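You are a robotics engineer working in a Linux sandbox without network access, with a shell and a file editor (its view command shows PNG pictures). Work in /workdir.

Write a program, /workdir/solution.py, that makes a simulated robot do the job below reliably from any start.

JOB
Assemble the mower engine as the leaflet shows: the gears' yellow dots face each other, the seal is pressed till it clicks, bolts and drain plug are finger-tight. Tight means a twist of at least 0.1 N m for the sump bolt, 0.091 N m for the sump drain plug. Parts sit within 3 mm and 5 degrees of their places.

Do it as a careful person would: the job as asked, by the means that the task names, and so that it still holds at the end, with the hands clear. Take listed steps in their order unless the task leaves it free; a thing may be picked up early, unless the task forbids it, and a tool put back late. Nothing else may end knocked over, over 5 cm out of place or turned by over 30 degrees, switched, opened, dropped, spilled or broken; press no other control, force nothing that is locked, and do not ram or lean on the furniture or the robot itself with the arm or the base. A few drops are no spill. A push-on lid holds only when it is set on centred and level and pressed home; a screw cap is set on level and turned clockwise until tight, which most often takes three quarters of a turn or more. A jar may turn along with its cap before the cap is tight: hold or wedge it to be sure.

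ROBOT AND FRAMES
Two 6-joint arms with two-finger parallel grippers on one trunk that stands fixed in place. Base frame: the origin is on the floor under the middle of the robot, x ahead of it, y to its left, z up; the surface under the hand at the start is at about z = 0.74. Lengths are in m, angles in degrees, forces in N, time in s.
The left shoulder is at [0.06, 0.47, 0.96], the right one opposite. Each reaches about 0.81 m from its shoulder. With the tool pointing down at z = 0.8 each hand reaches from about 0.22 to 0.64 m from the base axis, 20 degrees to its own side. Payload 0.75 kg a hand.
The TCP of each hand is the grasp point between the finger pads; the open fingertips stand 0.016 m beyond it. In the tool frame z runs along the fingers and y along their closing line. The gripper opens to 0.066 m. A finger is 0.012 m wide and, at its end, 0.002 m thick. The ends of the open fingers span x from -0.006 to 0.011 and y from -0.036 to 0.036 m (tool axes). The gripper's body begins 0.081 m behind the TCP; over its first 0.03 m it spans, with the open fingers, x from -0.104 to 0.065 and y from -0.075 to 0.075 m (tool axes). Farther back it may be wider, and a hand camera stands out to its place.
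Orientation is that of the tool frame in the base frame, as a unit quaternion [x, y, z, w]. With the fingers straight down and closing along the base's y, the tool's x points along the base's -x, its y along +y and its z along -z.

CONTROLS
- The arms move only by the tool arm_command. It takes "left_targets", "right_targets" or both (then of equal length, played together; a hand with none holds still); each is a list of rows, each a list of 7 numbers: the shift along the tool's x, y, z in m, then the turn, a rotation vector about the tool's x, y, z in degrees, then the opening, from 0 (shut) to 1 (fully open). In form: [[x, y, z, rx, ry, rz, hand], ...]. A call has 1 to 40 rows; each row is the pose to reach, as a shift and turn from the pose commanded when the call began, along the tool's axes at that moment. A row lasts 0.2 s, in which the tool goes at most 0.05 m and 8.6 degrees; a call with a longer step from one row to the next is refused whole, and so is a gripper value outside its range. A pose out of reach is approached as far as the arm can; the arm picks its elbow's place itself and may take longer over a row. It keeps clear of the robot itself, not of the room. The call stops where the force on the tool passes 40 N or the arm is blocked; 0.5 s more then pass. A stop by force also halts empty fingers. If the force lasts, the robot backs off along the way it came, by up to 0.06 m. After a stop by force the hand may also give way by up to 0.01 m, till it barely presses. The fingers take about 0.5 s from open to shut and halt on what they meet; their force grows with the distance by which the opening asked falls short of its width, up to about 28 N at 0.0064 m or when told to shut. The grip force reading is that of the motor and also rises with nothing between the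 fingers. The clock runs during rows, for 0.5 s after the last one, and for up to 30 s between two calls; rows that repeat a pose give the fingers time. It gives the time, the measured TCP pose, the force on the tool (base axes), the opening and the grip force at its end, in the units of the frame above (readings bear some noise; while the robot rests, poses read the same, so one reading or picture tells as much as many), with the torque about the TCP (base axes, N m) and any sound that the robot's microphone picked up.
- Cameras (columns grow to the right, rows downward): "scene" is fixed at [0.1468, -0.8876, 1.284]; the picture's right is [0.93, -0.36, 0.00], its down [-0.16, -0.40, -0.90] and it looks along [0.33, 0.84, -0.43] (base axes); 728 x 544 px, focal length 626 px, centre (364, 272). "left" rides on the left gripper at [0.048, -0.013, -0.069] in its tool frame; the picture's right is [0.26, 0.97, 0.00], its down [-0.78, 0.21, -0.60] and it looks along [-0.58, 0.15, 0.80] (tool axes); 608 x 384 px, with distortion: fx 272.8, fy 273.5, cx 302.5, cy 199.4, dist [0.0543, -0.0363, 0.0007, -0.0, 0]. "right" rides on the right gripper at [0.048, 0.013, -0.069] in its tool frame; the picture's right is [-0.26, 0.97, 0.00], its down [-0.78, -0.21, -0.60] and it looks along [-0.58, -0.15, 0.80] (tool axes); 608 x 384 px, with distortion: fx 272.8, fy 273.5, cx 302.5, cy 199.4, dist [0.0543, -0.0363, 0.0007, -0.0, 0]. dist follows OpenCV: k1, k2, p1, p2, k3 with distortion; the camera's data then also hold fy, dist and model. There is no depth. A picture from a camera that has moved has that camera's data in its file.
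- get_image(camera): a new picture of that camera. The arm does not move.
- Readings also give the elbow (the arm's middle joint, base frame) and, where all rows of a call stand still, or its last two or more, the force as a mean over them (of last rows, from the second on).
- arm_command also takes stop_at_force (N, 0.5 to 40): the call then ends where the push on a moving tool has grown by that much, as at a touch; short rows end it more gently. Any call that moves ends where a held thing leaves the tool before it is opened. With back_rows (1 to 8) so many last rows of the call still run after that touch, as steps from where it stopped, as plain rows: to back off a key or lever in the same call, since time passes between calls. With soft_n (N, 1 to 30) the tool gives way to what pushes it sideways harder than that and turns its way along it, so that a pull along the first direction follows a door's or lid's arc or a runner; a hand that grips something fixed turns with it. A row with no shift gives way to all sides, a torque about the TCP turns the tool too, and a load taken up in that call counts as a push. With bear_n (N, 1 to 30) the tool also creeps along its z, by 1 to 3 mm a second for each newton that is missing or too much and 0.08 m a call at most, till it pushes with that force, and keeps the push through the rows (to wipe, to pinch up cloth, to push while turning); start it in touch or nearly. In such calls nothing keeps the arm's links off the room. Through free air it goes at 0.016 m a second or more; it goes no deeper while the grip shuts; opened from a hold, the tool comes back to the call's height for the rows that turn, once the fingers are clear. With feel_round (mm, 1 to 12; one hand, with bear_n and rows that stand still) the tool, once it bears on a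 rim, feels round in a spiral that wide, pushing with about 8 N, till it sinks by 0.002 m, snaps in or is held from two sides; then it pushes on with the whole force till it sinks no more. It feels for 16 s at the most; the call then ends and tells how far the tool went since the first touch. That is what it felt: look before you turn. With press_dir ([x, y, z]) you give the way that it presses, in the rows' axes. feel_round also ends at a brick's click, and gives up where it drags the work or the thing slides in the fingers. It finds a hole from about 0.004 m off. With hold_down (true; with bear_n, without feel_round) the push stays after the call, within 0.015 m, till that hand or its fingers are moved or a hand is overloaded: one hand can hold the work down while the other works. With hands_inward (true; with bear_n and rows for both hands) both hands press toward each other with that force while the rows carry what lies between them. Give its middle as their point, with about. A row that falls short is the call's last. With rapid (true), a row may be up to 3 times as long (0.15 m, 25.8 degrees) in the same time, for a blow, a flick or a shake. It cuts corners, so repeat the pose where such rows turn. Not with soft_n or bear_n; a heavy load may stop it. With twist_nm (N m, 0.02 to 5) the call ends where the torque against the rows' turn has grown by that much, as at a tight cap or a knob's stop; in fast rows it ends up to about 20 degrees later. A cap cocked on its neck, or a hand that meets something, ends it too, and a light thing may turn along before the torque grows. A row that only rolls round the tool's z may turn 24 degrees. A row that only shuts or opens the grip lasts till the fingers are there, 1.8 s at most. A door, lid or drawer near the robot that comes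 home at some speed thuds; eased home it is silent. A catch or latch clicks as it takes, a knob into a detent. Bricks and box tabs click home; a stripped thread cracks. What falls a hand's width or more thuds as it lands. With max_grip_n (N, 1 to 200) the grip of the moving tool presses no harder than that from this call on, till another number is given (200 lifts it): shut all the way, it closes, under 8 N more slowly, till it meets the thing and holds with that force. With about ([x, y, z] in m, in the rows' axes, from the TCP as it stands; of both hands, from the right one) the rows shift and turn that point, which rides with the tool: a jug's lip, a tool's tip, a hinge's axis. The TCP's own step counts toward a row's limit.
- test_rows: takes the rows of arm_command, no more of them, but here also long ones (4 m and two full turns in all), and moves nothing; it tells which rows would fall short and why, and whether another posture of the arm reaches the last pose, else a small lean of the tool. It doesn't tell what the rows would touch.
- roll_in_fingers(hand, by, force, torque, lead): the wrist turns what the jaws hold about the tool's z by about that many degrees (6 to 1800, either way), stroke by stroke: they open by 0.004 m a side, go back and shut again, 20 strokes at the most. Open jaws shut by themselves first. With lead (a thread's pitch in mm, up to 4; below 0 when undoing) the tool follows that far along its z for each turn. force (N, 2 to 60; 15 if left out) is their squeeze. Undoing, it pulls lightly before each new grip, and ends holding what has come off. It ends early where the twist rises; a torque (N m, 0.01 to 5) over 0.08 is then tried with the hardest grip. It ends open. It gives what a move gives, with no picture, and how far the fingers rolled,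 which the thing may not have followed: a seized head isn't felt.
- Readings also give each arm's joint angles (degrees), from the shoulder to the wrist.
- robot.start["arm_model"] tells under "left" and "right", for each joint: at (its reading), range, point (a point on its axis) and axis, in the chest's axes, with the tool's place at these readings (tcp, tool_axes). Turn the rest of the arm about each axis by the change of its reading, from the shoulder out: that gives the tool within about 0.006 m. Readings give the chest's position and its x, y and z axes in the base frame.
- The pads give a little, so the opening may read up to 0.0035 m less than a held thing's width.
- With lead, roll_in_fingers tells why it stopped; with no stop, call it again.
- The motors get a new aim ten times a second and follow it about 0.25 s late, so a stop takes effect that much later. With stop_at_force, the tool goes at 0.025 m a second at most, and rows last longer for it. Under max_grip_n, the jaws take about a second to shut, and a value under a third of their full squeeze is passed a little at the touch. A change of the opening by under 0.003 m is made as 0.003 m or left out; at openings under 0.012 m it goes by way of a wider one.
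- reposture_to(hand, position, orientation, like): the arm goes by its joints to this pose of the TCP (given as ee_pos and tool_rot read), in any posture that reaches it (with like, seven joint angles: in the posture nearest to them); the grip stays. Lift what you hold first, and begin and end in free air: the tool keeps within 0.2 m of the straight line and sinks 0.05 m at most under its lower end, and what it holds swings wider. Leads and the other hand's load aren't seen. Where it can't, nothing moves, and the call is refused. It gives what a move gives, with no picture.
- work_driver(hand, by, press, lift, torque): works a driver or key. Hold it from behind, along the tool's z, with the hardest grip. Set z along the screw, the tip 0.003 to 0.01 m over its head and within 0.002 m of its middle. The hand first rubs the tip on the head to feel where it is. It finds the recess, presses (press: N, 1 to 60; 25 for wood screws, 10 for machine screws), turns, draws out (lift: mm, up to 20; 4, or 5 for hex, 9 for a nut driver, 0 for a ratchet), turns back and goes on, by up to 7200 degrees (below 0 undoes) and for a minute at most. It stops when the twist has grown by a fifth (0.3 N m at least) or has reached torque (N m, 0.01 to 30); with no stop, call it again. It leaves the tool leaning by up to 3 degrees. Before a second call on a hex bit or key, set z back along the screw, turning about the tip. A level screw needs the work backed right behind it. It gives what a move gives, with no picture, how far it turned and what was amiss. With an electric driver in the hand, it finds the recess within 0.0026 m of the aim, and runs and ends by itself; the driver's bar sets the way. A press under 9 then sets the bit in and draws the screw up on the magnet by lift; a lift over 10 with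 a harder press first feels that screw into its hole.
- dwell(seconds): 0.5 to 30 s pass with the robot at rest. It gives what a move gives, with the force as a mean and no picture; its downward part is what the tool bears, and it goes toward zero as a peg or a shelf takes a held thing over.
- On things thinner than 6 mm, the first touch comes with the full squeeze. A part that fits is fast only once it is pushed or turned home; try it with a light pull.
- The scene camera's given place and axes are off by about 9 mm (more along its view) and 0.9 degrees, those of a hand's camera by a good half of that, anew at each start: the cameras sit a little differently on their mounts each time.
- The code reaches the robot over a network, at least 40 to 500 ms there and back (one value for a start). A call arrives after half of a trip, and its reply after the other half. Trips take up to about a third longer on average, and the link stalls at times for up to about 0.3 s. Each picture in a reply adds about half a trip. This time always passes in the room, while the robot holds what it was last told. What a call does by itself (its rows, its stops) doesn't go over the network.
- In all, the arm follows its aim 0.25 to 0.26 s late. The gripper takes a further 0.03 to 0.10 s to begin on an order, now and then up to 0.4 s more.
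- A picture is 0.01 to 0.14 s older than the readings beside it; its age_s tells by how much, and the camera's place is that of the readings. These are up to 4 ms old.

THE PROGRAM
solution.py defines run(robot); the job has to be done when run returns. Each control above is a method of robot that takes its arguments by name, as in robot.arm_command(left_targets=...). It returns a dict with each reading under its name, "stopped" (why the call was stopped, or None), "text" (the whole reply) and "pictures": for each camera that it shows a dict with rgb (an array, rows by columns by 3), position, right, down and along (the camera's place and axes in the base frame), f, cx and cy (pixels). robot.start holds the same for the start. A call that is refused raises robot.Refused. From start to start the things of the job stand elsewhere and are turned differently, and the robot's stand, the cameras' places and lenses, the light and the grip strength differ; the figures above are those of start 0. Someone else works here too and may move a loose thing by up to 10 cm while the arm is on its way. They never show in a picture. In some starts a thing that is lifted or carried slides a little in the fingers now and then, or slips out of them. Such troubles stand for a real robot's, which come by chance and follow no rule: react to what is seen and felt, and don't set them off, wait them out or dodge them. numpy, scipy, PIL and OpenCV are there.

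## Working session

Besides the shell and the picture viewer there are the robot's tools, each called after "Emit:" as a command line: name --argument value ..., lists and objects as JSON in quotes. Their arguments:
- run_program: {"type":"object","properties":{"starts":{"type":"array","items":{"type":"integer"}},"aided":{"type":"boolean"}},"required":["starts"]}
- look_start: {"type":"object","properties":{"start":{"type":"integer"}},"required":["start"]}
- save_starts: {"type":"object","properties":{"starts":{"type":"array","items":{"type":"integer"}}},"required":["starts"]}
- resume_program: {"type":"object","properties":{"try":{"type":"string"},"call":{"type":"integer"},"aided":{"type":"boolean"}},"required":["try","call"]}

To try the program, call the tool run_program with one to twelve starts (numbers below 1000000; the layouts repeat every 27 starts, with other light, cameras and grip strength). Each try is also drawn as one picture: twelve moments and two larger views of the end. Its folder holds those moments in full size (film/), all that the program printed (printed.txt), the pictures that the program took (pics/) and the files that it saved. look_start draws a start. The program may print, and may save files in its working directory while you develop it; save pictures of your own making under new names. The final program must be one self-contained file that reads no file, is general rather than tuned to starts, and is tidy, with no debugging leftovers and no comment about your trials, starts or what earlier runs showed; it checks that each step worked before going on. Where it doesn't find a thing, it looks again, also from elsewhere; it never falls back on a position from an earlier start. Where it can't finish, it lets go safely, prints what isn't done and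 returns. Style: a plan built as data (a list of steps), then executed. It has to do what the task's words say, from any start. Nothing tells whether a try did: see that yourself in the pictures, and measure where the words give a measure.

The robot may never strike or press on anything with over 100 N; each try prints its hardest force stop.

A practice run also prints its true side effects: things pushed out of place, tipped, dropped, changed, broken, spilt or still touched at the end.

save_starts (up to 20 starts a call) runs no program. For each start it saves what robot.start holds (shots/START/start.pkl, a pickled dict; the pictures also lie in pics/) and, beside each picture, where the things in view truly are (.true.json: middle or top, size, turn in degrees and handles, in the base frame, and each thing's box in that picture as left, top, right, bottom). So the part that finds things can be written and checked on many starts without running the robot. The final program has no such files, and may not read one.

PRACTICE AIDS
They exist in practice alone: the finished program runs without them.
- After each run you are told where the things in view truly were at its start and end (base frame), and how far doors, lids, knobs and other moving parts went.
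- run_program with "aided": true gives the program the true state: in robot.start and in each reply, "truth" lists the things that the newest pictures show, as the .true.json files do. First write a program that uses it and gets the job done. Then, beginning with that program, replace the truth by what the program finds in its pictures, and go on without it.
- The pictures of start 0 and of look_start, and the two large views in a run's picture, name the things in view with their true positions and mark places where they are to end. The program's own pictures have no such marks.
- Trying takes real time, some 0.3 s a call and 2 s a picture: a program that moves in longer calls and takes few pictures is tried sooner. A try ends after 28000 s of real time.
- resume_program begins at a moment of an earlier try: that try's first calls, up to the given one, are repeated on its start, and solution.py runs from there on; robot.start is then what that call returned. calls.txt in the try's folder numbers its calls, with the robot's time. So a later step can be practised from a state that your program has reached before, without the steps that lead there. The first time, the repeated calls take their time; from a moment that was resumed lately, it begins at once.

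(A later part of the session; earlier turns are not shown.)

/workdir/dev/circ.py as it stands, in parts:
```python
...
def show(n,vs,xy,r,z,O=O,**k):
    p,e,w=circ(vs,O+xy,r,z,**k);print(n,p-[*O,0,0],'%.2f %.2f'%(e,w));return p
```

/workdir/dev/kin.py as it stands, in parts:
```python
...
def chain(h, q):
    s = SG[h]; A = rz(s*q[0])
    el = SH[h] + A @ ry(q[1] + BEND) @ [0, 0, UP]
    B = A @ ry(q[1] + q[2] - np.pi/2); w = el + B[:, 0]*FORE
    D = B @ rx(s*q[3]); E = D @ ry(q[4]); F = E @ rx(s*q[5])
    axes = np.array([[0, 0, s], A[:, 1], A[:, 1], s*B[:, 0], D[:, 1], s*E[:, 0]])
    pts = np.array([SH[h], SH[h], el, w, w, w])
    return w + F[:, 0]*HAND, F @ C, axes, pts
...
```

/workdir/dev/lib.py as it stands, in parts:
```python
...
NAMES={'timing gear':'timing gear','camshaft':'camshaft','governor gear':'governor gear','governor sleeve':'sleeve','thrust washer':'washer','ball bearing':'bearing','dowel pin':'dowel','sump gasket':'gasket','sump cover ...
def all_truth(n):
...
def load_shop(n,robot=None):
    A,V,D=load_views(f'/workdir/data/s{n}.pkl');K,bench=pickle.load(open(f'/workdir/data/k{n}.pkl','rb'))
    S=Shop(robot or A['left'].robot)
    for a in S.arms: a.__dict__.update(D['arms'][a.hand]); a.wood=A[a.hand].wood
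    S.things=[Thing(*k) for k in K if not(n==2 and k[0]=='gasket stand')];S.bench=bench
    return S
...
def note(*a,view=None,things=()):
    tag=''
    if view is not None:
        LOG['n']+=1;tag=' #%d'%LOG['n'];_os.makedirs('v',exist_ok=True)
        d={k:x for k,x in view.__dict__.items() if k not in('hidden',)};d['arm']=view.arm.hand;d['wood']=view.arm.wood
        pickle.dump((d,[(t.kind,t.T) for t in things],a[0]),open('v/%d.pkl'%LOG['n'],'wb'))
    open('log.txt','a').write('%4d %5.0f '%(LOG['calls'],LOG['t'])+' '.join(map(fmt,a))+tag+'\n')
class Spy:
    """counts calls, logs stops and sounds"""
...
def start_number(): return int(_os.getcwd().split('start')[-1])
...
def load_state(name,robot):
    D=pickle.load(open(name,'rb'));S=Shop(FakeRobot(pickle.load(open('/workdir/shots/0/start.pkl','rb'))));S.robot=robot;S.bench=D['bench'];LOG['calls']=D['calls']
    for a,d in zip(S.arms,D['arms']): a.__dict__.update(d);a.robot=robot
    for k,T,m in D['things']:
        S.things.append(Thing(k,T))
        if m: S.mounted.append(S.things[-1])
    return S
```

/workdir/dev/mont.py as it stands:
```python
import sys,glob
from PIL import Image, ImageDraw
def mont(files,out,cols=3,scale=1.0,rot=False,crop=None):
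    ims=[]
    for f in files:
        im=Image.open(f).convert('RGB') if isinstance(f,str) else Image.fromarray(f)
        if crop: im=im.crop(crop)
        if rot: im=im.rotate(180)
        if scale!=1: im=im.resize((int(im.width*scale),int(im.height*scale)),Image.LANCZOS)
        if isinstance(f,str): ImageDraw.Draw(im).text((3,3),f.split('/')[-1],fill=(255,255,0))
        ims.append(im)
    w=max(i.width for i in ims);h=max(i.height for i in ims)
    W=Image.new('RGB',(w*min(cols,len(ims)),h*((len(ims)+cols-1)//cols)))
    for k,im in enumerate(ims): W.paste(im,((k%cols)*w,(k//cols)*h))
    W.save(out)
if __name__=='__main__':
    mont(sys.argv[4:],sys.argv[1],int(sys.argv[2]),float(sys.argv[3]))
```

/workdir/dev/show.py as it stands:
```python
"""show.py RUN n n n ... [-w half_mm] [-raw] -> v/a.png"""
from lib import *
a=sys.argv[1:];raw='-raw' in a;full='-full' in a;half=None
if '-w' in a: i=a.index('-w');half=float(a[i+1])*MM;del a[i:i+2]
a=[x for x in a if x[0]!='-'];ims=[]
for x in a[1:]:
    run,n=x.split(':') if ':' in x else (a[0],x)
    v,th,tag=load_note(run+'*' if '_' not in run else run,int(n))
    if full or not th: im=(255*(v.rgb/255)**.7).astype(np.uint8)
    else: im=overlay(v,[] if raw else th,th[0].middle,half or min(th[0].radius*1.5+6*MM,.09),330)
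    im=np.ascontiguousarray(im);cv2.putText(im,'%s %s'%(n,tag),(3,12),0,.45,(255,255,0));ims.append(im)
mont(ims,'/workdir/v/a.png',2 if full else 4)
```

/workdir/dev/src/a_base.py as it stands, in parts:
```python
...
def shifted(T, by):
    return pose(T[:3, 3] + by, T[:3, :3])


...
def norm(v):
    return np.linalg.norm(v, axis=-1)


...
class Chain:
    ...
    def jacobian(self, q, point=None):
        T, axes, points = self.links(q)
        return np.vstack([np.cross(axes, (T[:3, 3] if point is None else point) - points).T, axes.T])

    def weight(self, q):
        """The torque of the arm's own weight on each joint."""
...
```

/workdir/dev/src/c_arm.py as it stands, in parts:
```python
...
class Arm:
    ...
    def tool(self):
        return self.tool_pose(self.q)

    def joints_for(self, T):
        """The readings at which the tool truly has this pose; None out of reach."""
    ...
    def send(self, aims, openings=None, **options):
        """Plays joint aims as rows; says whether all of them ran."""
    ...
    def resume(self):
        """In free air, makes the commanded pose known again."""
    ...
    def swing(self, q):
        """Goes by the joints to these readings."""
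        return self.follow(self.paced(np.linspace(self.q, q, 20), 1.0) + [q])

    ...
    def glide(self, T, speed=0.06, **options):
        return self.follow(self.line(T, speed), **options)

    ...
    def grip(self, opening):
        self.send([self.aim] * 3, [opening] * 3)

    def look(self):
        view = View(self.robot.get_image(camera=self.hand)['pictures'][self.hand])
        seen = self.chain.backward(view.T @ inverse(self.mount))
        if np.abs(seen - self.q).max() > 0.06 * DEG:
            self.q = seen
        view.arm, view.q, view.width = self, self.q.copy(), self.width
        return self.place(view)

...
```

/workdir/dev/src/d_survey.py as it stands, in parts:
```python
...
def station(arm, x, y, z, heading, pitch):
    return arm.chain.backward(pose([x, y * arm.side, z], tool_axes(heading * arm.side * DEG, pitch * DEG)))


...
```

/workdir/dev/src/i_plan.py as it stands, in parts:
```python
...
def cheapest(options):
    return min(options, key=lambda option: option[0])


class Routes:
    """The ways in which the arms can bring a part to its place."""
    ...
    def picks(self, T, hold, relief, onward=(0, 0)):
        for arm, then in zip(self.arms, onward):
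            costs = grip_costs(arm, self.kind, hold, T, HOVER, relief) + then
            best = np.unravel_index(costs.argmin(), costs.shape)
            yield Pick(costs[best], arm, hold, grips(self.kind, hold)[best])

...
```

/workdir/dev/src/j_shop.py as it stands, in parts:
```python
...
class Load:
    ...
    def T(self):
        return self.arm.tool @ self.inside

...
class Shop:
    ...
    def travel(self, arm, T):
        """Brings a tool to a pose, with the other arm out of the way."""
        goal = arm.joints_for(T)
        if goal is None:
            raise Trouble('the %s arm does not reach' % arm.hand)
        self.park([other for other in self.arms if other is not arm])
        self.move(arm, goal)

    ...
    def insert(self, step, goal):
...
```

```bash
cd /workdir/dev; grep -v " move " ../runs/020_start4/log.txt | tail -n +14| cut -c6-150 | head -60; echo; tail -n +17 ../runs/020_start0/log.txt | cut -c6-150 | head -14; tail -14 ../runs/020_start0/texts.txt | cut -c1-400
```

```text
   48 ===== 1 camshaft
   48 pick camshaft right 0.01 H(54,0,0)
   54 recognise camshaft [0.3 0.1 0.3 0.0 0.0 -0.1] 1.21 #8
   61 at grip [0.7 -0.1 -0.2 0.2 0.3 -0.0] 0.78
   61 recognise camshaft [-0.3 0.1 0.3 0.0 0.0 0.0] 1.12 #9
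   62 shut 13.50 [-0.3 0.0 0.3 -0.0 -0.3 0.0]
   64 lifted 13.50
   64 measure camshaft [-0.9 -0.3 -0.2 0.2 0.2 0.0] 1.12 #10
   75 measure camshaft [-0.1 0.1 0.0 -0.0 -0.1 -0.0] 1.28 #11
   81 over mouth [1.0 0.8 0.6 -0.2 0.2 -0.1] 1.90 #12
   83 entered -9.68 [1.3 0.3 -0.0 -0.0 -0.0 -0.2] [0.7 1.2 -2.4]
   84 seated -0.60 [0.4 0.1 0.0 0.1 0.0 -0.2] [-5.9 -5.0 1.5] #13
   87 recognise camshaft [-0.2 -0.5 -0.1 0.0 0.0 0.2] 1.37 #14
   87 ===== 2 governor gear
   87 pick governor gear right 1.61 H(1.5,0,0)
   92 recognise governor gear [-0.2 -0.5 0.3 0.0 0.0 -0.1] 1.44 #15
   96 at grip [-0.4 0.5 0.2 -0.5 -0.0 0.3] 0.73
   96 recognise governor gear [0.2 0.0 0.0 0.0 0.0 0.0] 1.46 #16
   97 shut 41.60 [-0.5 0.0 0.1 -0.0 0.7 -0.2]
   98 lifted 41.60
   98 measure governor gear [-1.2 0.0 -0.3 -0.1 -0.3 0.1] 1.40 #17
  103 measure governor gear [-0.1 0.0 0.0 0.2 -0.1 -0.1] 1.34 #18
  105 over mouth [-0.3 -0.0 0.4 -0.1 -0.1 0.0] 0.66 #19
  107 entered -7.16 [-0.0 0.2 0.0 0.0 0.0 -0.0] [-0.4 -0.4 1.0]
  109 seated 0.60 [-0.2 0.0 0.0 -0.1 -0.1 -0.1] [0.2 -1.1 12.5] #20
  112 recognise governor gear [0.7 0.4 0.3 0.0 0.0 0.1] 1.41 #21
  112 ===== 3 sleeve
  112 pick sleeve right 0.69 H(9.5,0,0)
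  121 recognise sleeve [-0.6 0.6 -0.0 0.0 0.0 0.0] 1.16 #22
  124 at grip [-0.0 0.2 0.1 0.0 0.0 -0.0] 0.24
  124 recognise sleeve [-0.3 0.1 -0.1 0.0 0.0 0.0] 1.13 #23
  125 shut 10.70 [0.0 -0.0 -0.5 0.0 -0.1 -0.0]
  127 lifted 10.70
  127 measure sleeve [-0.1 -0.2 0.1 0.1 -0.4 -0.0] 1.09 #24
  132 measure sleeve [-0.0 -0.0 0.0 0.0 0.0 -0.0] 0.98 #25
  138 over mouth [-0.4 -0.2 0.1 0.2 -0.0 -0.1] 0.87 #26
  140 entered -6.64 [0.0 -0.5 -0.0 -0.1 0.2 0.1] [0.6 0.8 3.2]
  141 seated 0.54 [-0.1 -0.8 -0.0 -0.1 0.2 0.1] [-1.6 -1.1 13.8] #27
  144 recognise sleeve [0.4 0.4 0.0 0.0 0.0 0.0] 1.11 #28
  144 ===== 4 washer
  144 pick washer right 0.09 H(-0.5,0,0)
  150 recognise washer [-0.7 0.3 0.2 0.0 0.0 0.0] 1.02 #29
  156 at grip [0.4 0.7 -0.7 -0.2 -0.4 0.0] 1.37
  156 recognise washer [-0.2 0.2 0.4 0.0 0.0 0.0] 1.00 #30
  157 shut 34.10 [-0.1 0.0 0.6 0.0 -0.3 -0.2]
  158 lifted 34.10
  158 measure washer [0.2 -0.0 -0.1 -0.0 -0.8 0.0] 0.94 #31
  164 measure washer [0.1 0.1 -0.1 0.2 -0.7 -0.0] 0.93 #32
  167 over mouth [-0.1 -0.3 0.1 -0.2 -0.0 0.1] 0.71 #33
  169 entered -7.10 [-0.8 0.0 -0.0 -0.1 -0.0 0.1] [0.6 0.5 1.9]
  172 seated 7.49 [-0.6 -3.6 -0.1 -0.8 0.7 0.1] [-0.1 0.4 11.7] #34
  176 recognise washer [-0.0 0.3 0.0 0.0 0.0 0.0] 0.26 #35
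  176 FAIL /src/j_shop.py", line 199, in mount
eturn self.insert(step, goal)
      ~~~~~~~~~~~^^^^^^^^^^^^
e "/workdir/dev/src/j_shop.py", line 180, in insert
elf.recognise(arm, load.thing)
~~~~~~~~~~~~~^^^^^^^^^^^^^^^^^
e "/workdir/dev/src/j_shop.py", line 110, in recognise
aise Trouble('the %s is not where it was' % thing.kind)

   49 pick camshaft right 7.18 H(54,0,0)
   49 move right (0.01 (2 2 0))
   54 recognise camshaft [-0.1 -0.1 -0.0 0.0 0.0 -0.0] 1.16 #8
   61 at grip [0.3 -0.3 -0.6 -0.1 0.1 -0.0] 0.99
   61 recognise camshaft [-0.4 0.0 0.4 0.0 0.0 -0.0] 1.30 #9
   62 shut 13.40 [-0.4 0.0 0.4 0.0 -0.1 0.0]
   64 lifted 13.40
   64 measure camshaft [0.5 -0.1 -0.1 -0.0 -0.3 -0.1] 1.23 #10
   64 move right (0.01 (1 0 1))
   68 STOPPED stopped in row 13 (right hand): the arm was blocked; the commanded pose is now the measured one
   68 FAIL own
elf.travel(arm, shifted(load.tool_for(T), UP * HOVER))
~~~~~~~~~~^^^^^^^^^^^^^^^^^^^^^^^^^^^^^^^^^^^^^^^^^^^^
e "/workdir/dev/src/j_shop.py", line 97, in travel
left_elbow: [0.0319, 0.4651, 1.2651]
right_ee_pos: [0.4939, -0.0874, 0.8118]
right_tool_rot: [-0.633, 0.762, 0.073, 0.121]
right_contact_force: [-7.2, -4.8, -1.5]
right_wrist_torque: [-0.01, 0.18, 0.01]
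right_gripper_width: 0.0134
right_finger_force: 27.7
right_joint angles: [38.4, 45.9, 0.0, 68.2, 10.8, 52.7, -46.6]
right_elbow: [0.2612, -0.3101, 1.126]
right joints allow a turn about the tool's z of: [220.0, -130.0]
chest position: [0.0, -0.0, 0.9601]
chest axes: [[1.0, 0.0, 0.0], [0.0, 1.0, 0.0], [0.0, 0.0, 1.0]]
stops so far: 1
stopped in row 13 (right hand): the arm was blocked; the commanded pose is now the measured one
```

```bash
cd /workdir/dev; grep -E "^--- 4[2-5]|right_ee_pos|right_joint a" ../runs/020_start0/texts.txt | tail -10; grep -A3 -B1 "^--- 12[4-7]" ../runs/020_start4/texts.txt | grep -c . ; grep -E "^--- 12[3-7]|right_gripper_w|right_ee_pos" ../runs/020_start4/texts.txt | tail -16;  python show.py 020_start4 30 33 34 35 -raw -w 45
```

```text
--- 42 arm_command
right_ee_pos: [0.5967, -0.0765, 0.8128]
right_joint angles: [36.8, 55.1, 0.0, 53.9, -2.6, 40.3, -0.4]
--- 43 arm_command
right_ee_pos: [0.5905, -0.081, 0.8143]
right_joint angles: [36.8, 54.9, 0.0, 53.1, -2.4, 44.3, -0.7]
--- 44 get_image
--- 45 arm_command
right_ee_pos: [0.4939, -0.0874, 0.8118]
right_joint angles: [38.4, 45.9, 0.0, 68.2, 10.8, 52.7, -46.6]
18
right_gripper_width: 0.0341
right_ee_pos: [0.3965, -0.0607, 0.903]
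right_gripper_width: 0.0341
--- 123 arm_command
right_ee_pos: [0.3974, -0.0611, 0.8931]
right_gripper_width: 0.0341
--- 124 arm_command
right_ee_pos: [0.3979, -0.0584, 0.8418]
right_gripper_width: 0.0281
--- 125 get_image
--- 126 arm_command
right_ee_pos: [0.3963, -0.0621, 0.8309]
right_gripper_width: 0.04
--- 127 arm_command
right_ee_pos: [0.3961, -0.0608, 0.9067]
right_gripper_width: 0.04
```

View /workdir/v/a.png

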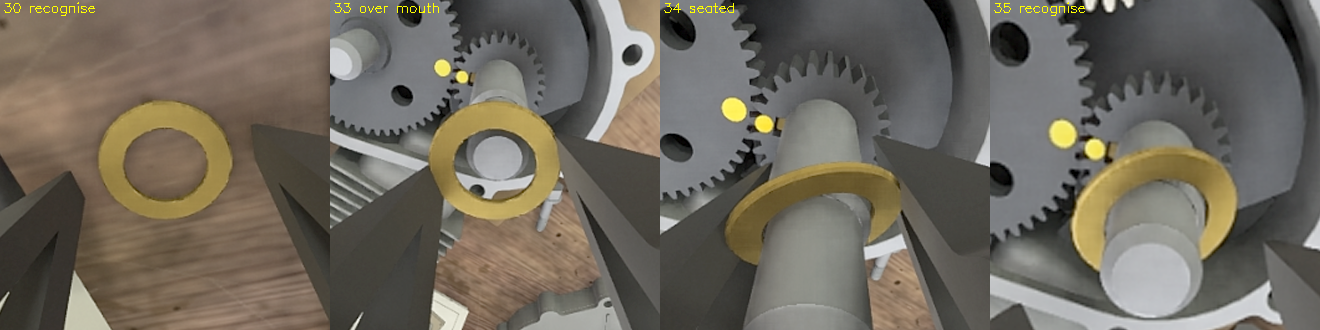

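View /workdir/runs/020_start0/film.png

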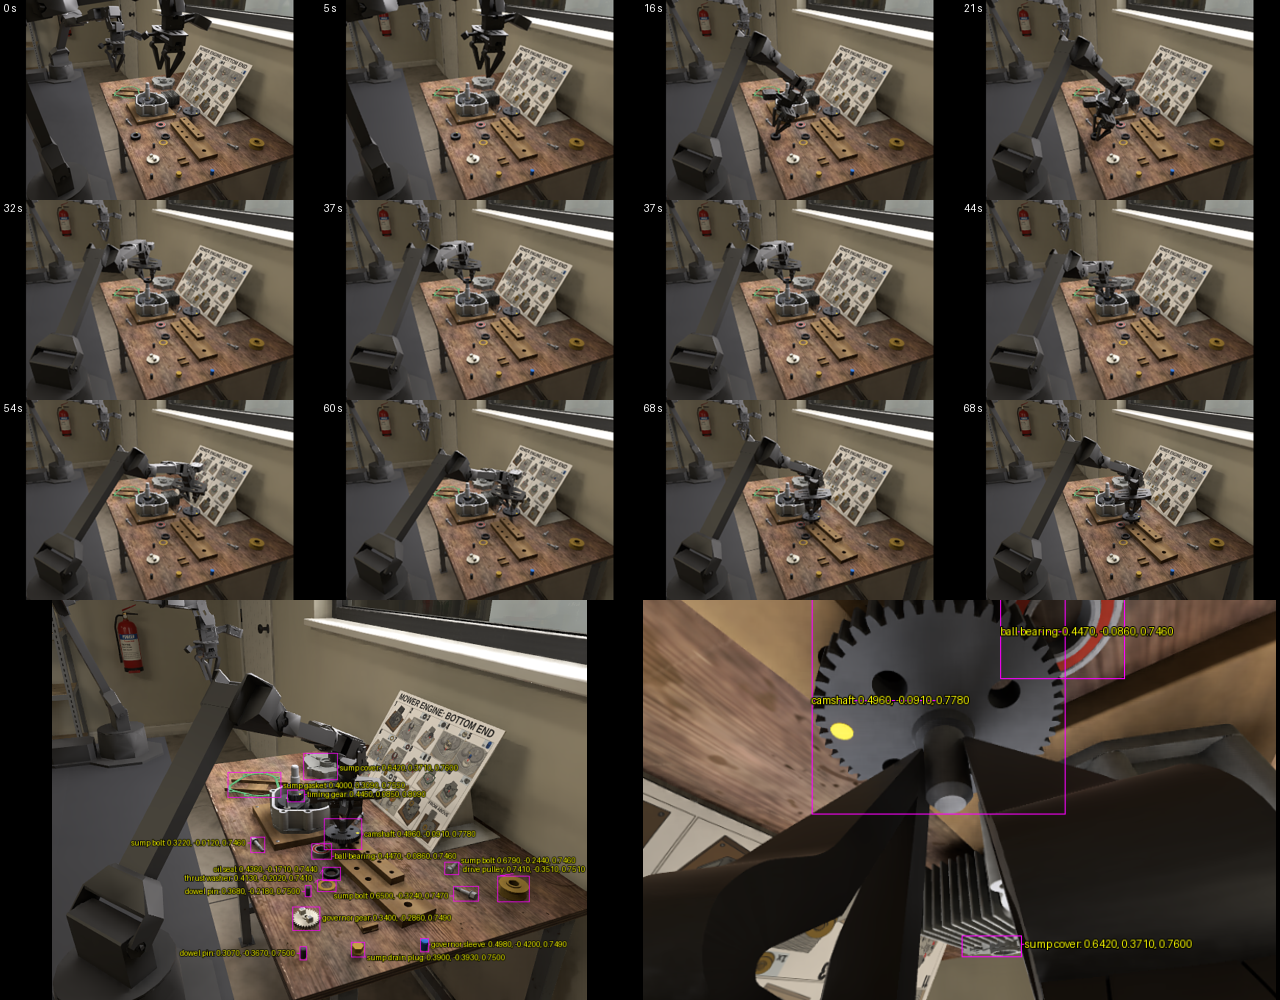

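```bash
cd /workdir/dev; awk '/^--- 4[0235] /{p=1} /^--- (41|44)/{p=0} p' ../runs/020_start0/texts.txt | grep -v "^left\|^chest" | cut -c1-300; grep -E "right_contact|^--- " ../runs/020_start4/texts.txt | sed -n '/--- 38/,/--- 48/p' | paste -s | cut -c1-900
```

```text
--- 40 arm_command
t: 60.6
right_ee_pos: [0.5971, -0.0758, 0.813]
right_tool_rot: [-0.319, 0.909, 0.067, 0.258]
right_contact_force: [3.2, 2.4, 0.8]
right_wrist_torque: [0.02, 0.04, 0.01]
right_gripper_width: 0.0282
right_finger_force: 0.0
right_joint angles: [36.7, 55.1, 0.0, 54.0, -2.3, 40.1, -0.6]
right_elbow: [0.2849, -0.3019, 1.083]
right joints allow a turn about the tool's z of: [170.0, -170.0]
--- 42 arm_command
t: 62.3
right_ee_pos: [0.5967, -0.0765, 0.8128]
right_tool_rot: [-0.318, 0.91, 0.064, 0.257]
right_contact_force: [-2.7, -1.8, -0.8]
right_mean force: [-1.1, -0.69, 0.17]
right_wrist_torque: [0.11, -0.04, 0.04]
right_gripper_width: 0.0134
right_finger_force: 27.7
right_joint angles: [36.8, 55.1, 0.0, 53.9, -2.6, 40.3, -0.4]
right_elbow: [0.284, -0.302, 1.0831]
right joints allow a turn about the tool's z of: [170.0, -170.0]
--- 43 arm_command
t: 63.8
right_ee_pos: [0.5905, -0.081, 0.8143]
right_tool_rot: [-0.321, 0.916, 0.057, 0.234]
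right_contact_force: [6.2, 4.1, -8.6]
right_wrist_torque: [0.04, -0.15, 0.0]
right_gripper_width: 0.0134
right_finger_force: 28.5
right_joint angles: [36.8, 54.9, 0.0, 53.1, -2.4, 44.3, -0.7]
right_elbow: [0.2837, -0.303, 1.084]
right joints allow a turn about the tool's z of: [170.0, -170.0]
--- 45 arm_command
t: 67.6
right_ee_pos: [0.4939, -0.0874, 0.8118]
right_tool_rot: [-0.633, 0.762, 0.073, 0.121]
right_contact_force: [-7.2, -4.8, -1.5]
right_wrist_torque: [-0.01, 0.18, 0.01]
right_gripper_width: 0.0134
right_finger_force: 27.7
right_joint angles: [38.4, 45.9, 0.0, 68.2, 10.8, 52.7, -46.6]
right_elbow: [0.2612, -0.3101, 1.126]
right joints allow a turn about the tool's z of: [220.0, -130.0]
stops so far: 1
stopped in row 13 (right hand): the arm was blocked; the commanded pose is now the measured one
--- 38 arm_command	right_contact_force: [-2.8, -0.4, -1.7]	--- 39 arm_command	right_contact_force: [-0.3, 0.9, -0.6]	--- 40 get_image	--- 41 arm_command	right_contact_force: [0.4, -0.1, 0.8]	--- 42 arm_command	right_contact_force: [2.1, 0.6, -7.4]	--- 43 get_image	--- 44 arm_command	right_contact_force: [-4.9, -4.9, -5.1]	--- 45 arm_command	right_contact_force: [-0.3, 0.3, -2.4]	--- 46 get_image	--- 47 arm_command	right_contact_force: [0.2, 1.1, -2.8]	--- 48 arm_command
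```

```bash
cd /workdir/dev
cat > ../solution.py <<'E'
import sys; sys.path.insert(0,'/workdir/dev')
import os; os.environ['OMP_NUM_THREADS']=os.environ['OPENBLAS_NUM_THREADS']='1'
from lib import *
def run(robot):
    S=load_shop(start_number(),Spy(robot))
    for a in S.arms: a.resume(); a.swing(station(a,*PARK))
    def say(tag,a):
        w=np.r_[a.force,a.reply[a.hand+'_wrist_torque']];tau=a.chain.jacobian(a.q).T@w
        note(tag,'r%.3f z%.1f'%(norm(a.tool[:2,3]-a.chain.shoulder[:2]),(a.tool[2,3]-z0)/MM),'q-aim',((a.q-a.aim)/DEG)[[1,2,4]],'tau',tau[[1,2,4]],'own',a.chain.weight(a.q)[[1,2,4]],a.force)
    for kind,i,end in (('camshaft',1,[.48,-.092]),('cover',9,None)):
        th=[t for t in S.things if t.kind==kind][0];R=Routes(S,PLAN[i],th);pick=cheapest(R.picks(th.T,R.hold,R.relief));a=pick.arm
        a.opening=min(OPEN,(R.hold.across+12)*MM);T=th.T@pick.grip;z0=T[2,3];S.travel(a,shifted(T,UP*HOVER));a.glide(T,.03);a.grip(0);say('shut',a)
        for h in (5,10,15,20,30,45):
            a.send([a.joints_for(shifted(T,UP*h*MM))+a.sag(a.q)+a.leads[0]*[0,1,0,0,0,0]]*6);say('up%d'%h,a)
        note('x',view=a.look())
        if end:
          for t in np.linspace(0,1,7)[1:]:
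            G=shifted(T,np.r_[(end-th.T[:2,3])*t,25*MM]);q=a.joints_for(G);a.send([q+a.sag(q)+a.leads[0]*[0,1,0,0,0,0]]*6);say('in',a)
        else: G=shifted(T,UP*25*MM)
        a.resume();a.glide(shifted(G,UP*-25*MM),.02,free=False);say('down',a);a.grip(.06);a.glide(shifted(G,UP*30*MM));th.T=shifted(th.T,(G-T)[:3,3]*[1,1,0])
E
```

```text
(no output)
```

Emit:
run_program --starts '[0]' --aided true

```text
start 0: the program ran to its end; ended at 75 s after 37 calls; force stops 0; side effects: none; picture: runs/021_start0/film.png
truly, at the start (base frame, m): timing gear middle [0.321, -0.13, 0.747], turned 56.0 degrees; camshaft middle [0.602, -0.079, 0.778], turned 105.0 degrees; governor gear middle [0.34, -0.286, 0.749], turned 101.0 degrees; governor sleeve middle [0.498, -0.42, 0.749], turned 20.0 degrees; thrust washer middle [0.413, -0.202, 0.741], turned 61.0 degrees; ball bearing middle [0.447, -0.086, 0.746], turned 23.0 degrees; dowel pin middle [0.307, -0.367, 0.75], turned 51.0 degrees; dowel pin middle [0.368, -0.218, 0.75], turned 77.0 degrees; sump gasket middle [0.4, 0.309, 0.755], turned -119.0 degrees; sump cover middle [0.642, 0.371, 0.76], turned 68.0 degrees; drive pulley middle [0.741, -0.351, 0.751], turned -69.0 degrees; oil seal middle [0.436, -0.171, 0.744], turned 70.0 degrees; sump drain plug middle [0.39, -0.393, 0.75], turned 127.0 degrees; sump bolt middle [0.679, -0.244, 0.746], turned -24.0 degrees; sump bolt middle [0.322, -0.012, 0.746], turned -134.0 degrees; sump bolt middle [0.65, -0.324, 0.747], turned 106.0 degrees
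truly, at the end (base frame, m): timing gear middle [0.321, -0.13, 0.747], turned 56.0 degrees; camshaft middle [0.478, -0.088, 0.778], turned 107.0 degrees; governor gear middle [0.34, -0.286, 0.749], turned 101.0 degrees; governor sleeve middle [0.498, -0.42, 0.749], turned 20.0 degrees; thrust washer middle [0.413, -0.202, 0.741], turned 61.0 degrees; ball bearing middle [0.447, -0.086, 0.746], turned 23.0 degrees; dowel pin middle [0.307, -0.367, 0.75], turned 51.0 degrees; dowel pin middle [0.368, -0.218, 0.75], turned 77.0 degrees; sump gasket middle [0.4, 0.309, 0.755], turned -119.0 degrees; sump cover middle [0.641, 0.372, 0.76], turned 68.0 degrees; drive pulley middle [0.741, -0.351, 0.751], turned -69.0 degrees; oil seal middle [0.436, -0.171, 0.744], turned 70.0 degrees; sump drain plug middle [0.39, -0.393, 0.75], turned 127.0 degrees; sump bolt middle [0.679, -0.244, 0.746], turned -24.0 degrees; sump bolt middle [0.322, -0.012, 0.746], turned -134.0 degrees; sump bolt middle [0.65, -0.324, 0.747], turned 106.0 degrees
```

```bash
cd /workdir; cut -c11-170 runs/021_start0/log.txt
```

```text
 move right (0.01 (0 0 0))
 shut r0.663 z0.0 q-aim [0.6 0.1 0.1] tau [-3.1 -1.8 -0.4] own [7.8 3.1 0.3] [0.5 0.4 4.9]
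 up5 r0.661 z0.1 q-aim [2.5 0.4 0.4] tau [2.1 -0.6 -1.1] own [7.8 3.1 0.3] [7.8 5.9 -5.1]
 up10 r0.660 z0.5 q-aim [2.8 0.6 0.1] tau [3.4 0.4 -0.8] own [7.8 3.1 0.3] [6.5 4.6 -7.0]
 up15 r0.659 z0.8 q-aim [3.1 0.7 -0.0] tau [4.3 1.4 -0.3] own [7.8 3.1 0.3] [4.7 3.2 -7.9]
 up20 r0.658 z1.9 q-aim [3.3 0.9 0.0] tau [5.0 2.1 -0.0] own [7.8 3.1 0.3] [3.8 2.1 -8.7]
 up30 r0.655 z1.4 q-aim [4.0 1.4 -0.1] tau [4.4 0.9 -0.8] own [7.8 3.1 0.3] [6.9 5.1 -8.8]
 up45 r0.652 z2.9 q-aim [5.0 1.7 -0.3] tau [6.3 1.3 -1.2] own [7.8 3.1 0.3] [10.2 7.1 -12.5]
 x #1
 in r0.639 z0.1 q-aim [3.9 1.0 -0.2] tau [3.6 -1.4 -2.0] own [7.5 3.0 0.3] [12.8 11.1 -9.3]
 in r0.624 z-0.0 q-aim [4.5 -0.2 0.6] tau [4.5 -0.6 -1.6] own [7.3 3.0 0.3] [11.8 9.2 -10.7]
 in r0.609 z14.7 q-aim [3.1 -0.1 0.8] tau [2.9 -0.3 -0.8] own [7.1 2.9 0.3] [7.1 5.6 -6.6]
 in r0.593 z16.1 q-aim [2.9 -0.2 0.9] tau [3.5 -0.0 -0.7] own [6.9 2.9 0.3] [6.2 6.5 -7.7]
 in r0.576 z16.7 q-aim [2.7 0.3 0.4] tau [2.8 -0.2 -0.6] own [6.6 2.8 0.3] [5.8 5.0 -6.4]
 in r0.560 z17.1 q-aim [2.8 -0.0 0.6] tau [3.8 0.4 -0.4] own [6.4 2.7 0.3] [4.9 5.4 -8.2]
 down r0.561 z-0.4 q-aim [0.3 0.1 0.5] tau [-1.2 -0.7 -0.1] own [6.4 2.7 0.3] [0.0 0.3 2.4]
 move right (0.01 (0 0 0))
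 move left (0.01 (0 0 0))
 shut r0.592 z1.0 q-aim [0.6 0.5 0.4] tau [-1.8 -0.3 0.7] own [7.5 2.8 0.0] [-1.9 1.1 4.3]
 up5 r0.589 z1.4 q-aim [2.5 -0.1 0.6] tau [3.2 1.4 -0.2] own [7.5 2.8 -0.0] [0.7 -0.1 -6.1]
 up10 r0.588 z1.9 q-aim [3.0 -0.0 0.6] tau [3.9 1.7 -0.2] own [7.5 2.8 -0.0] [1.1 -0.2 -7.1]
 up15 r0.586 z2.7 q-aim [3.4 -0.1 0.8] tau [4.8 2.7 0.3] own [7.4 2.8 -0.0] [-1.1 0.5 -8.0]
 up20 r0.586 z5.3 q-aim [3.5 0.1 0.6] tau [4.5 1.3 -0.8] own [7.4 2.8 -0.0] [4.3 -0.9 -9.2]
 up30 r0.585 z13.7 q-aim [3.6 0.2 0.7] tau [4.8 2.2 -0.2] own [7.4 2.8 -0.0] [0.9 -0.4 -8.7]
 up45 r0.585 z27.7 q-aim [3.4 0.7 0.2] tau [3.6 0.8 -0.9] own [7.4 2.8 -0.0] [5.4 -1.4 -7.6]
 x #2
 down r0.590 z1.2 q-aim [0.4 0.1 0.9] tau [-2.4 -0.3 1.0] own [7.4 2.8 -0.0] [-4.2 0.9 5.9]
```

```bash
cd /workdir/dev; cat > /tmp/g.py <<'E'
import sys; sys.path.insert(0,'/workdir/dev')
from lib import *
R={}
for n in range(27):
    for e in all_truth(n):
        c=np.array(e['centre'][:2]);R.setdefault(NAMES[e['name']],[]).append((min(norm(c-[.06,.47]),norm(c-[.06,-.47])),n))
for k in ('camshaft','cover','pulley','bearing','timing gear'): print(k,' '.join('%d:%.0f'%(n,r/MM) for r,n in sorted(R[k],reverse=True)[:14]))
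E
python /tmp/g.py
cat > ../solution.py <<'E'
import sys; sys.path.insert(0,'/workdir/dev')
import os; os.environ['OMP_NUM_THREADS']=os.environ['OPENBLAS_NUM_THREADS']='1'
from lib import *
def run(robot):
    S=load_shop(start_number(),Spy(robot))
    for a in S.arms: a.resume(); a.swing(station(a,*PARK))
    def say(tag,a):
        w=np.r_[a.reply.get(a.hand+'_mean force',a.force),a.reply[a.hand+'_wrist_torque']];tau=a.chain.jacobian(a.q).T@w
        note(tag,'r%.3f z%.1f'%(norm(a.tool[:2,3]-a.chain.shoulder[:2]),(a.tool[2,3]-z0)/MM),'q',(a.q/DEG)[[1,2,4]],'q-aim',((a.q-a.aim)/DEG)[[1,2,4]],'tau',tau[[1,2,4]],a.force)
    th=[t for t in S.things if t.kind=='camshaft'][0];R=Routes(S,PLAN[1],th);pick=cheapest(R.picks(th.T,R.hold,R.relief));a=pick.arm
    a.opening=min(OPEN,(R.hold.across+12)*MM);T=th.T@pick.grip;z0=T[2,3];S.travel(a,shifted(T,UP*HOVER));a.glide(T,.03);a.grip(0);say('shut',a);q0=a.q.copy()
    def to(s,e,w,n=8):
        g=q0-np.array([0,s,e,0,w,0])*DEG;a.send(list(np.linspace(a.aim,g,5)[1:])+[g]*n);say('%g %g %g'%(s,e,w),a);a.resume()
    for s in (2,3,3.5,4,4.5,5,6): to(s,.3,0)
    to(1,.3,0)
    for e in (1,2,3,4): to(3,e,0)
    for s in (3.5,4,5): to(s,4,0)
    to(3,2,0);to(1,.3,0)
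    for s in (7,8,10): to(s,.3,0)
    to(0,0,0)
E
```

```text
camshaft 8:682 21:677 10:673 0:668 19:667 11:655 15:638 13:612 3:590 6:590 24:584 20:577 25:576 2:542
cover 25:694 17:690 2:662 21:661 12:655 5:646 3:620 8:610 11:607 26:602 23:601 14:599 15:593 0:590
pulley 24:700 0:691 11:544 17:491 20:427 26:413 5:395 14:391 4:385 16:363 2:351 15:337 21:333 1:325
bearing 13:706 10:675 12:595 11:573 8:572 3:559 0:545 24:537 26:517 7:501 19:495 14:487 25:486 18:481
timing gear 26:647 24:643 5:633 7:632 19:597 2:552 14:542 16:534 17:529 22:527 18:525 13:499 1:496 10:496
```

Emit:
run_program --starts '[0]' --aided true

```text
start 0: the program ran to its end; ended at 80 s after 30 calls; force stops 0; side effects: en cam is still touched; picture: runs/022_start0/film.png
truly, at the start (base frame, m): timing gear middle [0.321, -0.13, 0.747], turned 56.0 degrees; camshaft middle [0.602, -0.079, 0.778], turned 105.0 degrees; governor gear middle [0.34, -0.286, 0.749], turned 101.0 degrees; governor sleeve middle [0.498, -0.42, 0.749], turned 20.0 degrees; thrust washer middle [0.413, -0.202, 0.741], turned 61.0 degrees; ball bearing middle [0.447, -0.086, 0.746], turned 23.0 degrees; dowel pin middle [0.307, -0.367, 0.75], turned 51.0 degrees; dowel pin middle [0.368, -0.218, 0.75], turned 77.0 degrees; sump gasket middle [0.4, 0.309, 0.755], turned -119.0 degrees; sump cover middle [0.642, 0.371, 0.76], turned 68.0 degrees; drive pulley middle [0.741, -0.351, 0.751], turned -69.0 degrees; oil seal middle [0.436, -0.171, 0.744], turned 70.0 degrees; sump drain plug middle [0.39, -0.393, 0.75], turned 127.0 degrees; sump bolt middle [0.679, -0.244, 0.746], turned -24.0 degrees; sump bolt middle [0.322, -0.012, 0.746], turned -134.0 degrees; sump bolt middle [0.65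, -0.324, 0.747], turned 106.0 degrees
truly, at the end (base frame, m): timing gear middle [0.321, -0.13, 0.747], turned 56.0 degrees; camshaft middle [0.601, -0.08, 0.778], turned 106.0 degrees; governor gear middle [0.34, -0.286, 0.749], turned 101.0 degrees; governor sleeve middle [0.498, -0.42, 0.749], turned 20.0 degrees; thrust washer middle [0.413, -0.202, 0.741], turned 61.0 degrees; ball bearing middle [0.447, -0.086, 0.746], turned 23.0 degrees; dowel pin middle [0.307, -0.367, 0.75], turned 51.0 degrees; dowel pin middle [0.368, -0.218, 0.75], turned 77.0 degrees; sump gasket middle [0.4, 0.309, 0.755], turned -119.0 degrees; sump cover middle [0.642, 0.371, 0.76], turned 68.0 degrees; drive pulley middle [0.741, -0.351, 0.751], turned -69.0 degrees; oil seal middle [0.436, -0.171, 0.744], turned 70.0 degrees; sump drain plug middle [0.39, -0.393, 0.75], turned 127.0 degrees; sump bolt middle [0.679, -0.244, 0.746], turned -24.0 degrees; sump bolt middle [0.322, -0.012, 0.746], turned -134.0 degrees; sump bolt middle [0.65, -0.324, 0.747], turned 106.0 degrees
```

```bash
cd /workdir; cut -c11-170 runs/022_start0/log.txt
```

```text
 move right (0.01 (0 0 0))
 shut r0.663 z1.8 q [55.0 54.0 40.2] q-aim [0.4 0.1 0.2] tau [-2.3 -1.2 -0.1] [-1.5 -1.1 4.9]
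 2 0.3 0 r0.663 z1.8 q [55.0 53.9 40.5] q-aim [2.0 0.2 0.2] tau [1.2 -0.5 -0.8] [5.2 4.0 -4.1]
 3 0.3 0 r0.662 z2.1 q [54.8 54.2 40.5] q-aim [2.8 0.5 0.3] tau [2.6 -0.5 -1.2] [9.9 7.1 -6.7]
 3.5 0.3 0 r0.662 z3.9 q [54.6 54.2 40.5] q-aim [3.2 0.5 0.2] tau [3.3 0.1 -0.9] [9.6 7.0 -7.6]
 4 0.3 0 r0.661 z4.4 q [54.6 54.1 41.0] q-aim [3.6 0.4 0.8] tau [4.2 1.1 -0.5] [5.6 4.4 -7.3]
 4.5 0.3 0 r0.662 z6.1 q [54.4 54.2 40.8] q-aim [3.9 0.5 0.6] tau [3.9 -0.0 -1.2] [9.8 7.0 -8.1]
 5 0.3 0 r0.662 z6.9 q [54.2 54.5 40.4] q-aim [4.2 0.8 0.2] tau [4.6 0.2 -1.4] [10.7 7.4 -10.2]
 6 0.3 0 r0.663 z9.1 q [54.1 54.3 40.5] q-aim [5.1 0.6 0.3] tau [5.2 0.2 -1.5] [12.5 8.5 -11.0]
 1 0.3 0 r0.663 z1.7 q [55.2 53.3 41.3] q-aim [1.3 -0.4 1.1] tau [1.3 2.7 1.8] [-8.9 -5.8 0.4]
 3 1 0 r0.664 z2.3 q [55.1 53.8 40.1] q-aim [3.1 0.8 -0.1] tau [2.9 -0.5 -1.3] [9.7 6.4 -6.8]
 3 2 0 r0.667 z8.1 q [55.0 52.9 40.6] q-aim [3.0 1.0 0.4] tau [4.0 1.5 -0.0] [5.2 3.3 -6.5]
 3 3 0 r0.673 z18.5 q [54.8 51.6 40.8] q-aim [2.9 0.6 0.6] tau [3.6 1.6 0.2] [3.0 1.9 -6.4]
 3 4 0 r0.676 z25.9 q [54.8 50.5 41.2] q-aim [2.8 0.6 0.9] tau [4.3 2.9 0.9] [-2.5 -0.9 -6.3]
 3.5 4 0 r0.678 z28.1 q [54.6 50.6 40.6] q-aim [3.2 0.6 0.4] tau [3.5 0.3 -0.9] [7.9 6.1 -7.6]
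 4 4 0 r0.678 z29.1 q [54.6 50.5 40.9] q-aim [3.6 0.5 0.7] tau [4.1 0.8 -0.7] [7.1 4.7 -8.0]
 5 4 0 r0.678 z30.8 q [54.4 50.6 40.8] q-aim [4.4 0.6 0.6] tau [4.8 0.5 -1.2] [11.7 7.7 -8.9]
 3 2 0 r0.669 z14.7 q [54.3 53.2 40.0] q-aim [2.4 1.2 -0.2] tau [2.6 -0.5 -1.2] [8.5 6.7 -5.6]
 1 0.3 0 r0.663 z1.9 q [55.1 53.7 40.7] q-aim [1.1 -0.0 0.5] tau [1.8 1.1 0.3] [-1.4 -1.6 -1.7]
 7 0.3 0 r0.662 z2.1 q [54.8 54.2 40.4] q-aim [6.8 0.5 0.2] tau [5.2 -2.7 -3.9] [24.3 18.2 -14.8]
 STOPPED stopped in row 6 (right hand): the arm was blocked; the commanded pose is now the measured one
 8 0.3 0 r0.661 z2.1 q [54.7 54.2 40.8] q-aim [1.5 0.2 0.2] tau [6.5 -1.6 -3.3] [0.7 0.7 -2.8]
 STOPPED stopped in row 6 (right hand): the arm was blocked; the commanded pose is now the measured one
 10 0.3 0 r0.660 z2.5 q [54.7 54.2 41.0] q-aim [1.5 0.2 0.2] tau [7.4 -2.0 -4.0] [1.2 0.5 -3.5]
 0 0 0 r0.662 z1.7 q [54.8 54.3 40.1] q-aim [-0.2 0.4 -0.1] tau [-4.7 -2.6 -0.5] [-0.6 -0.6 7.8]
```

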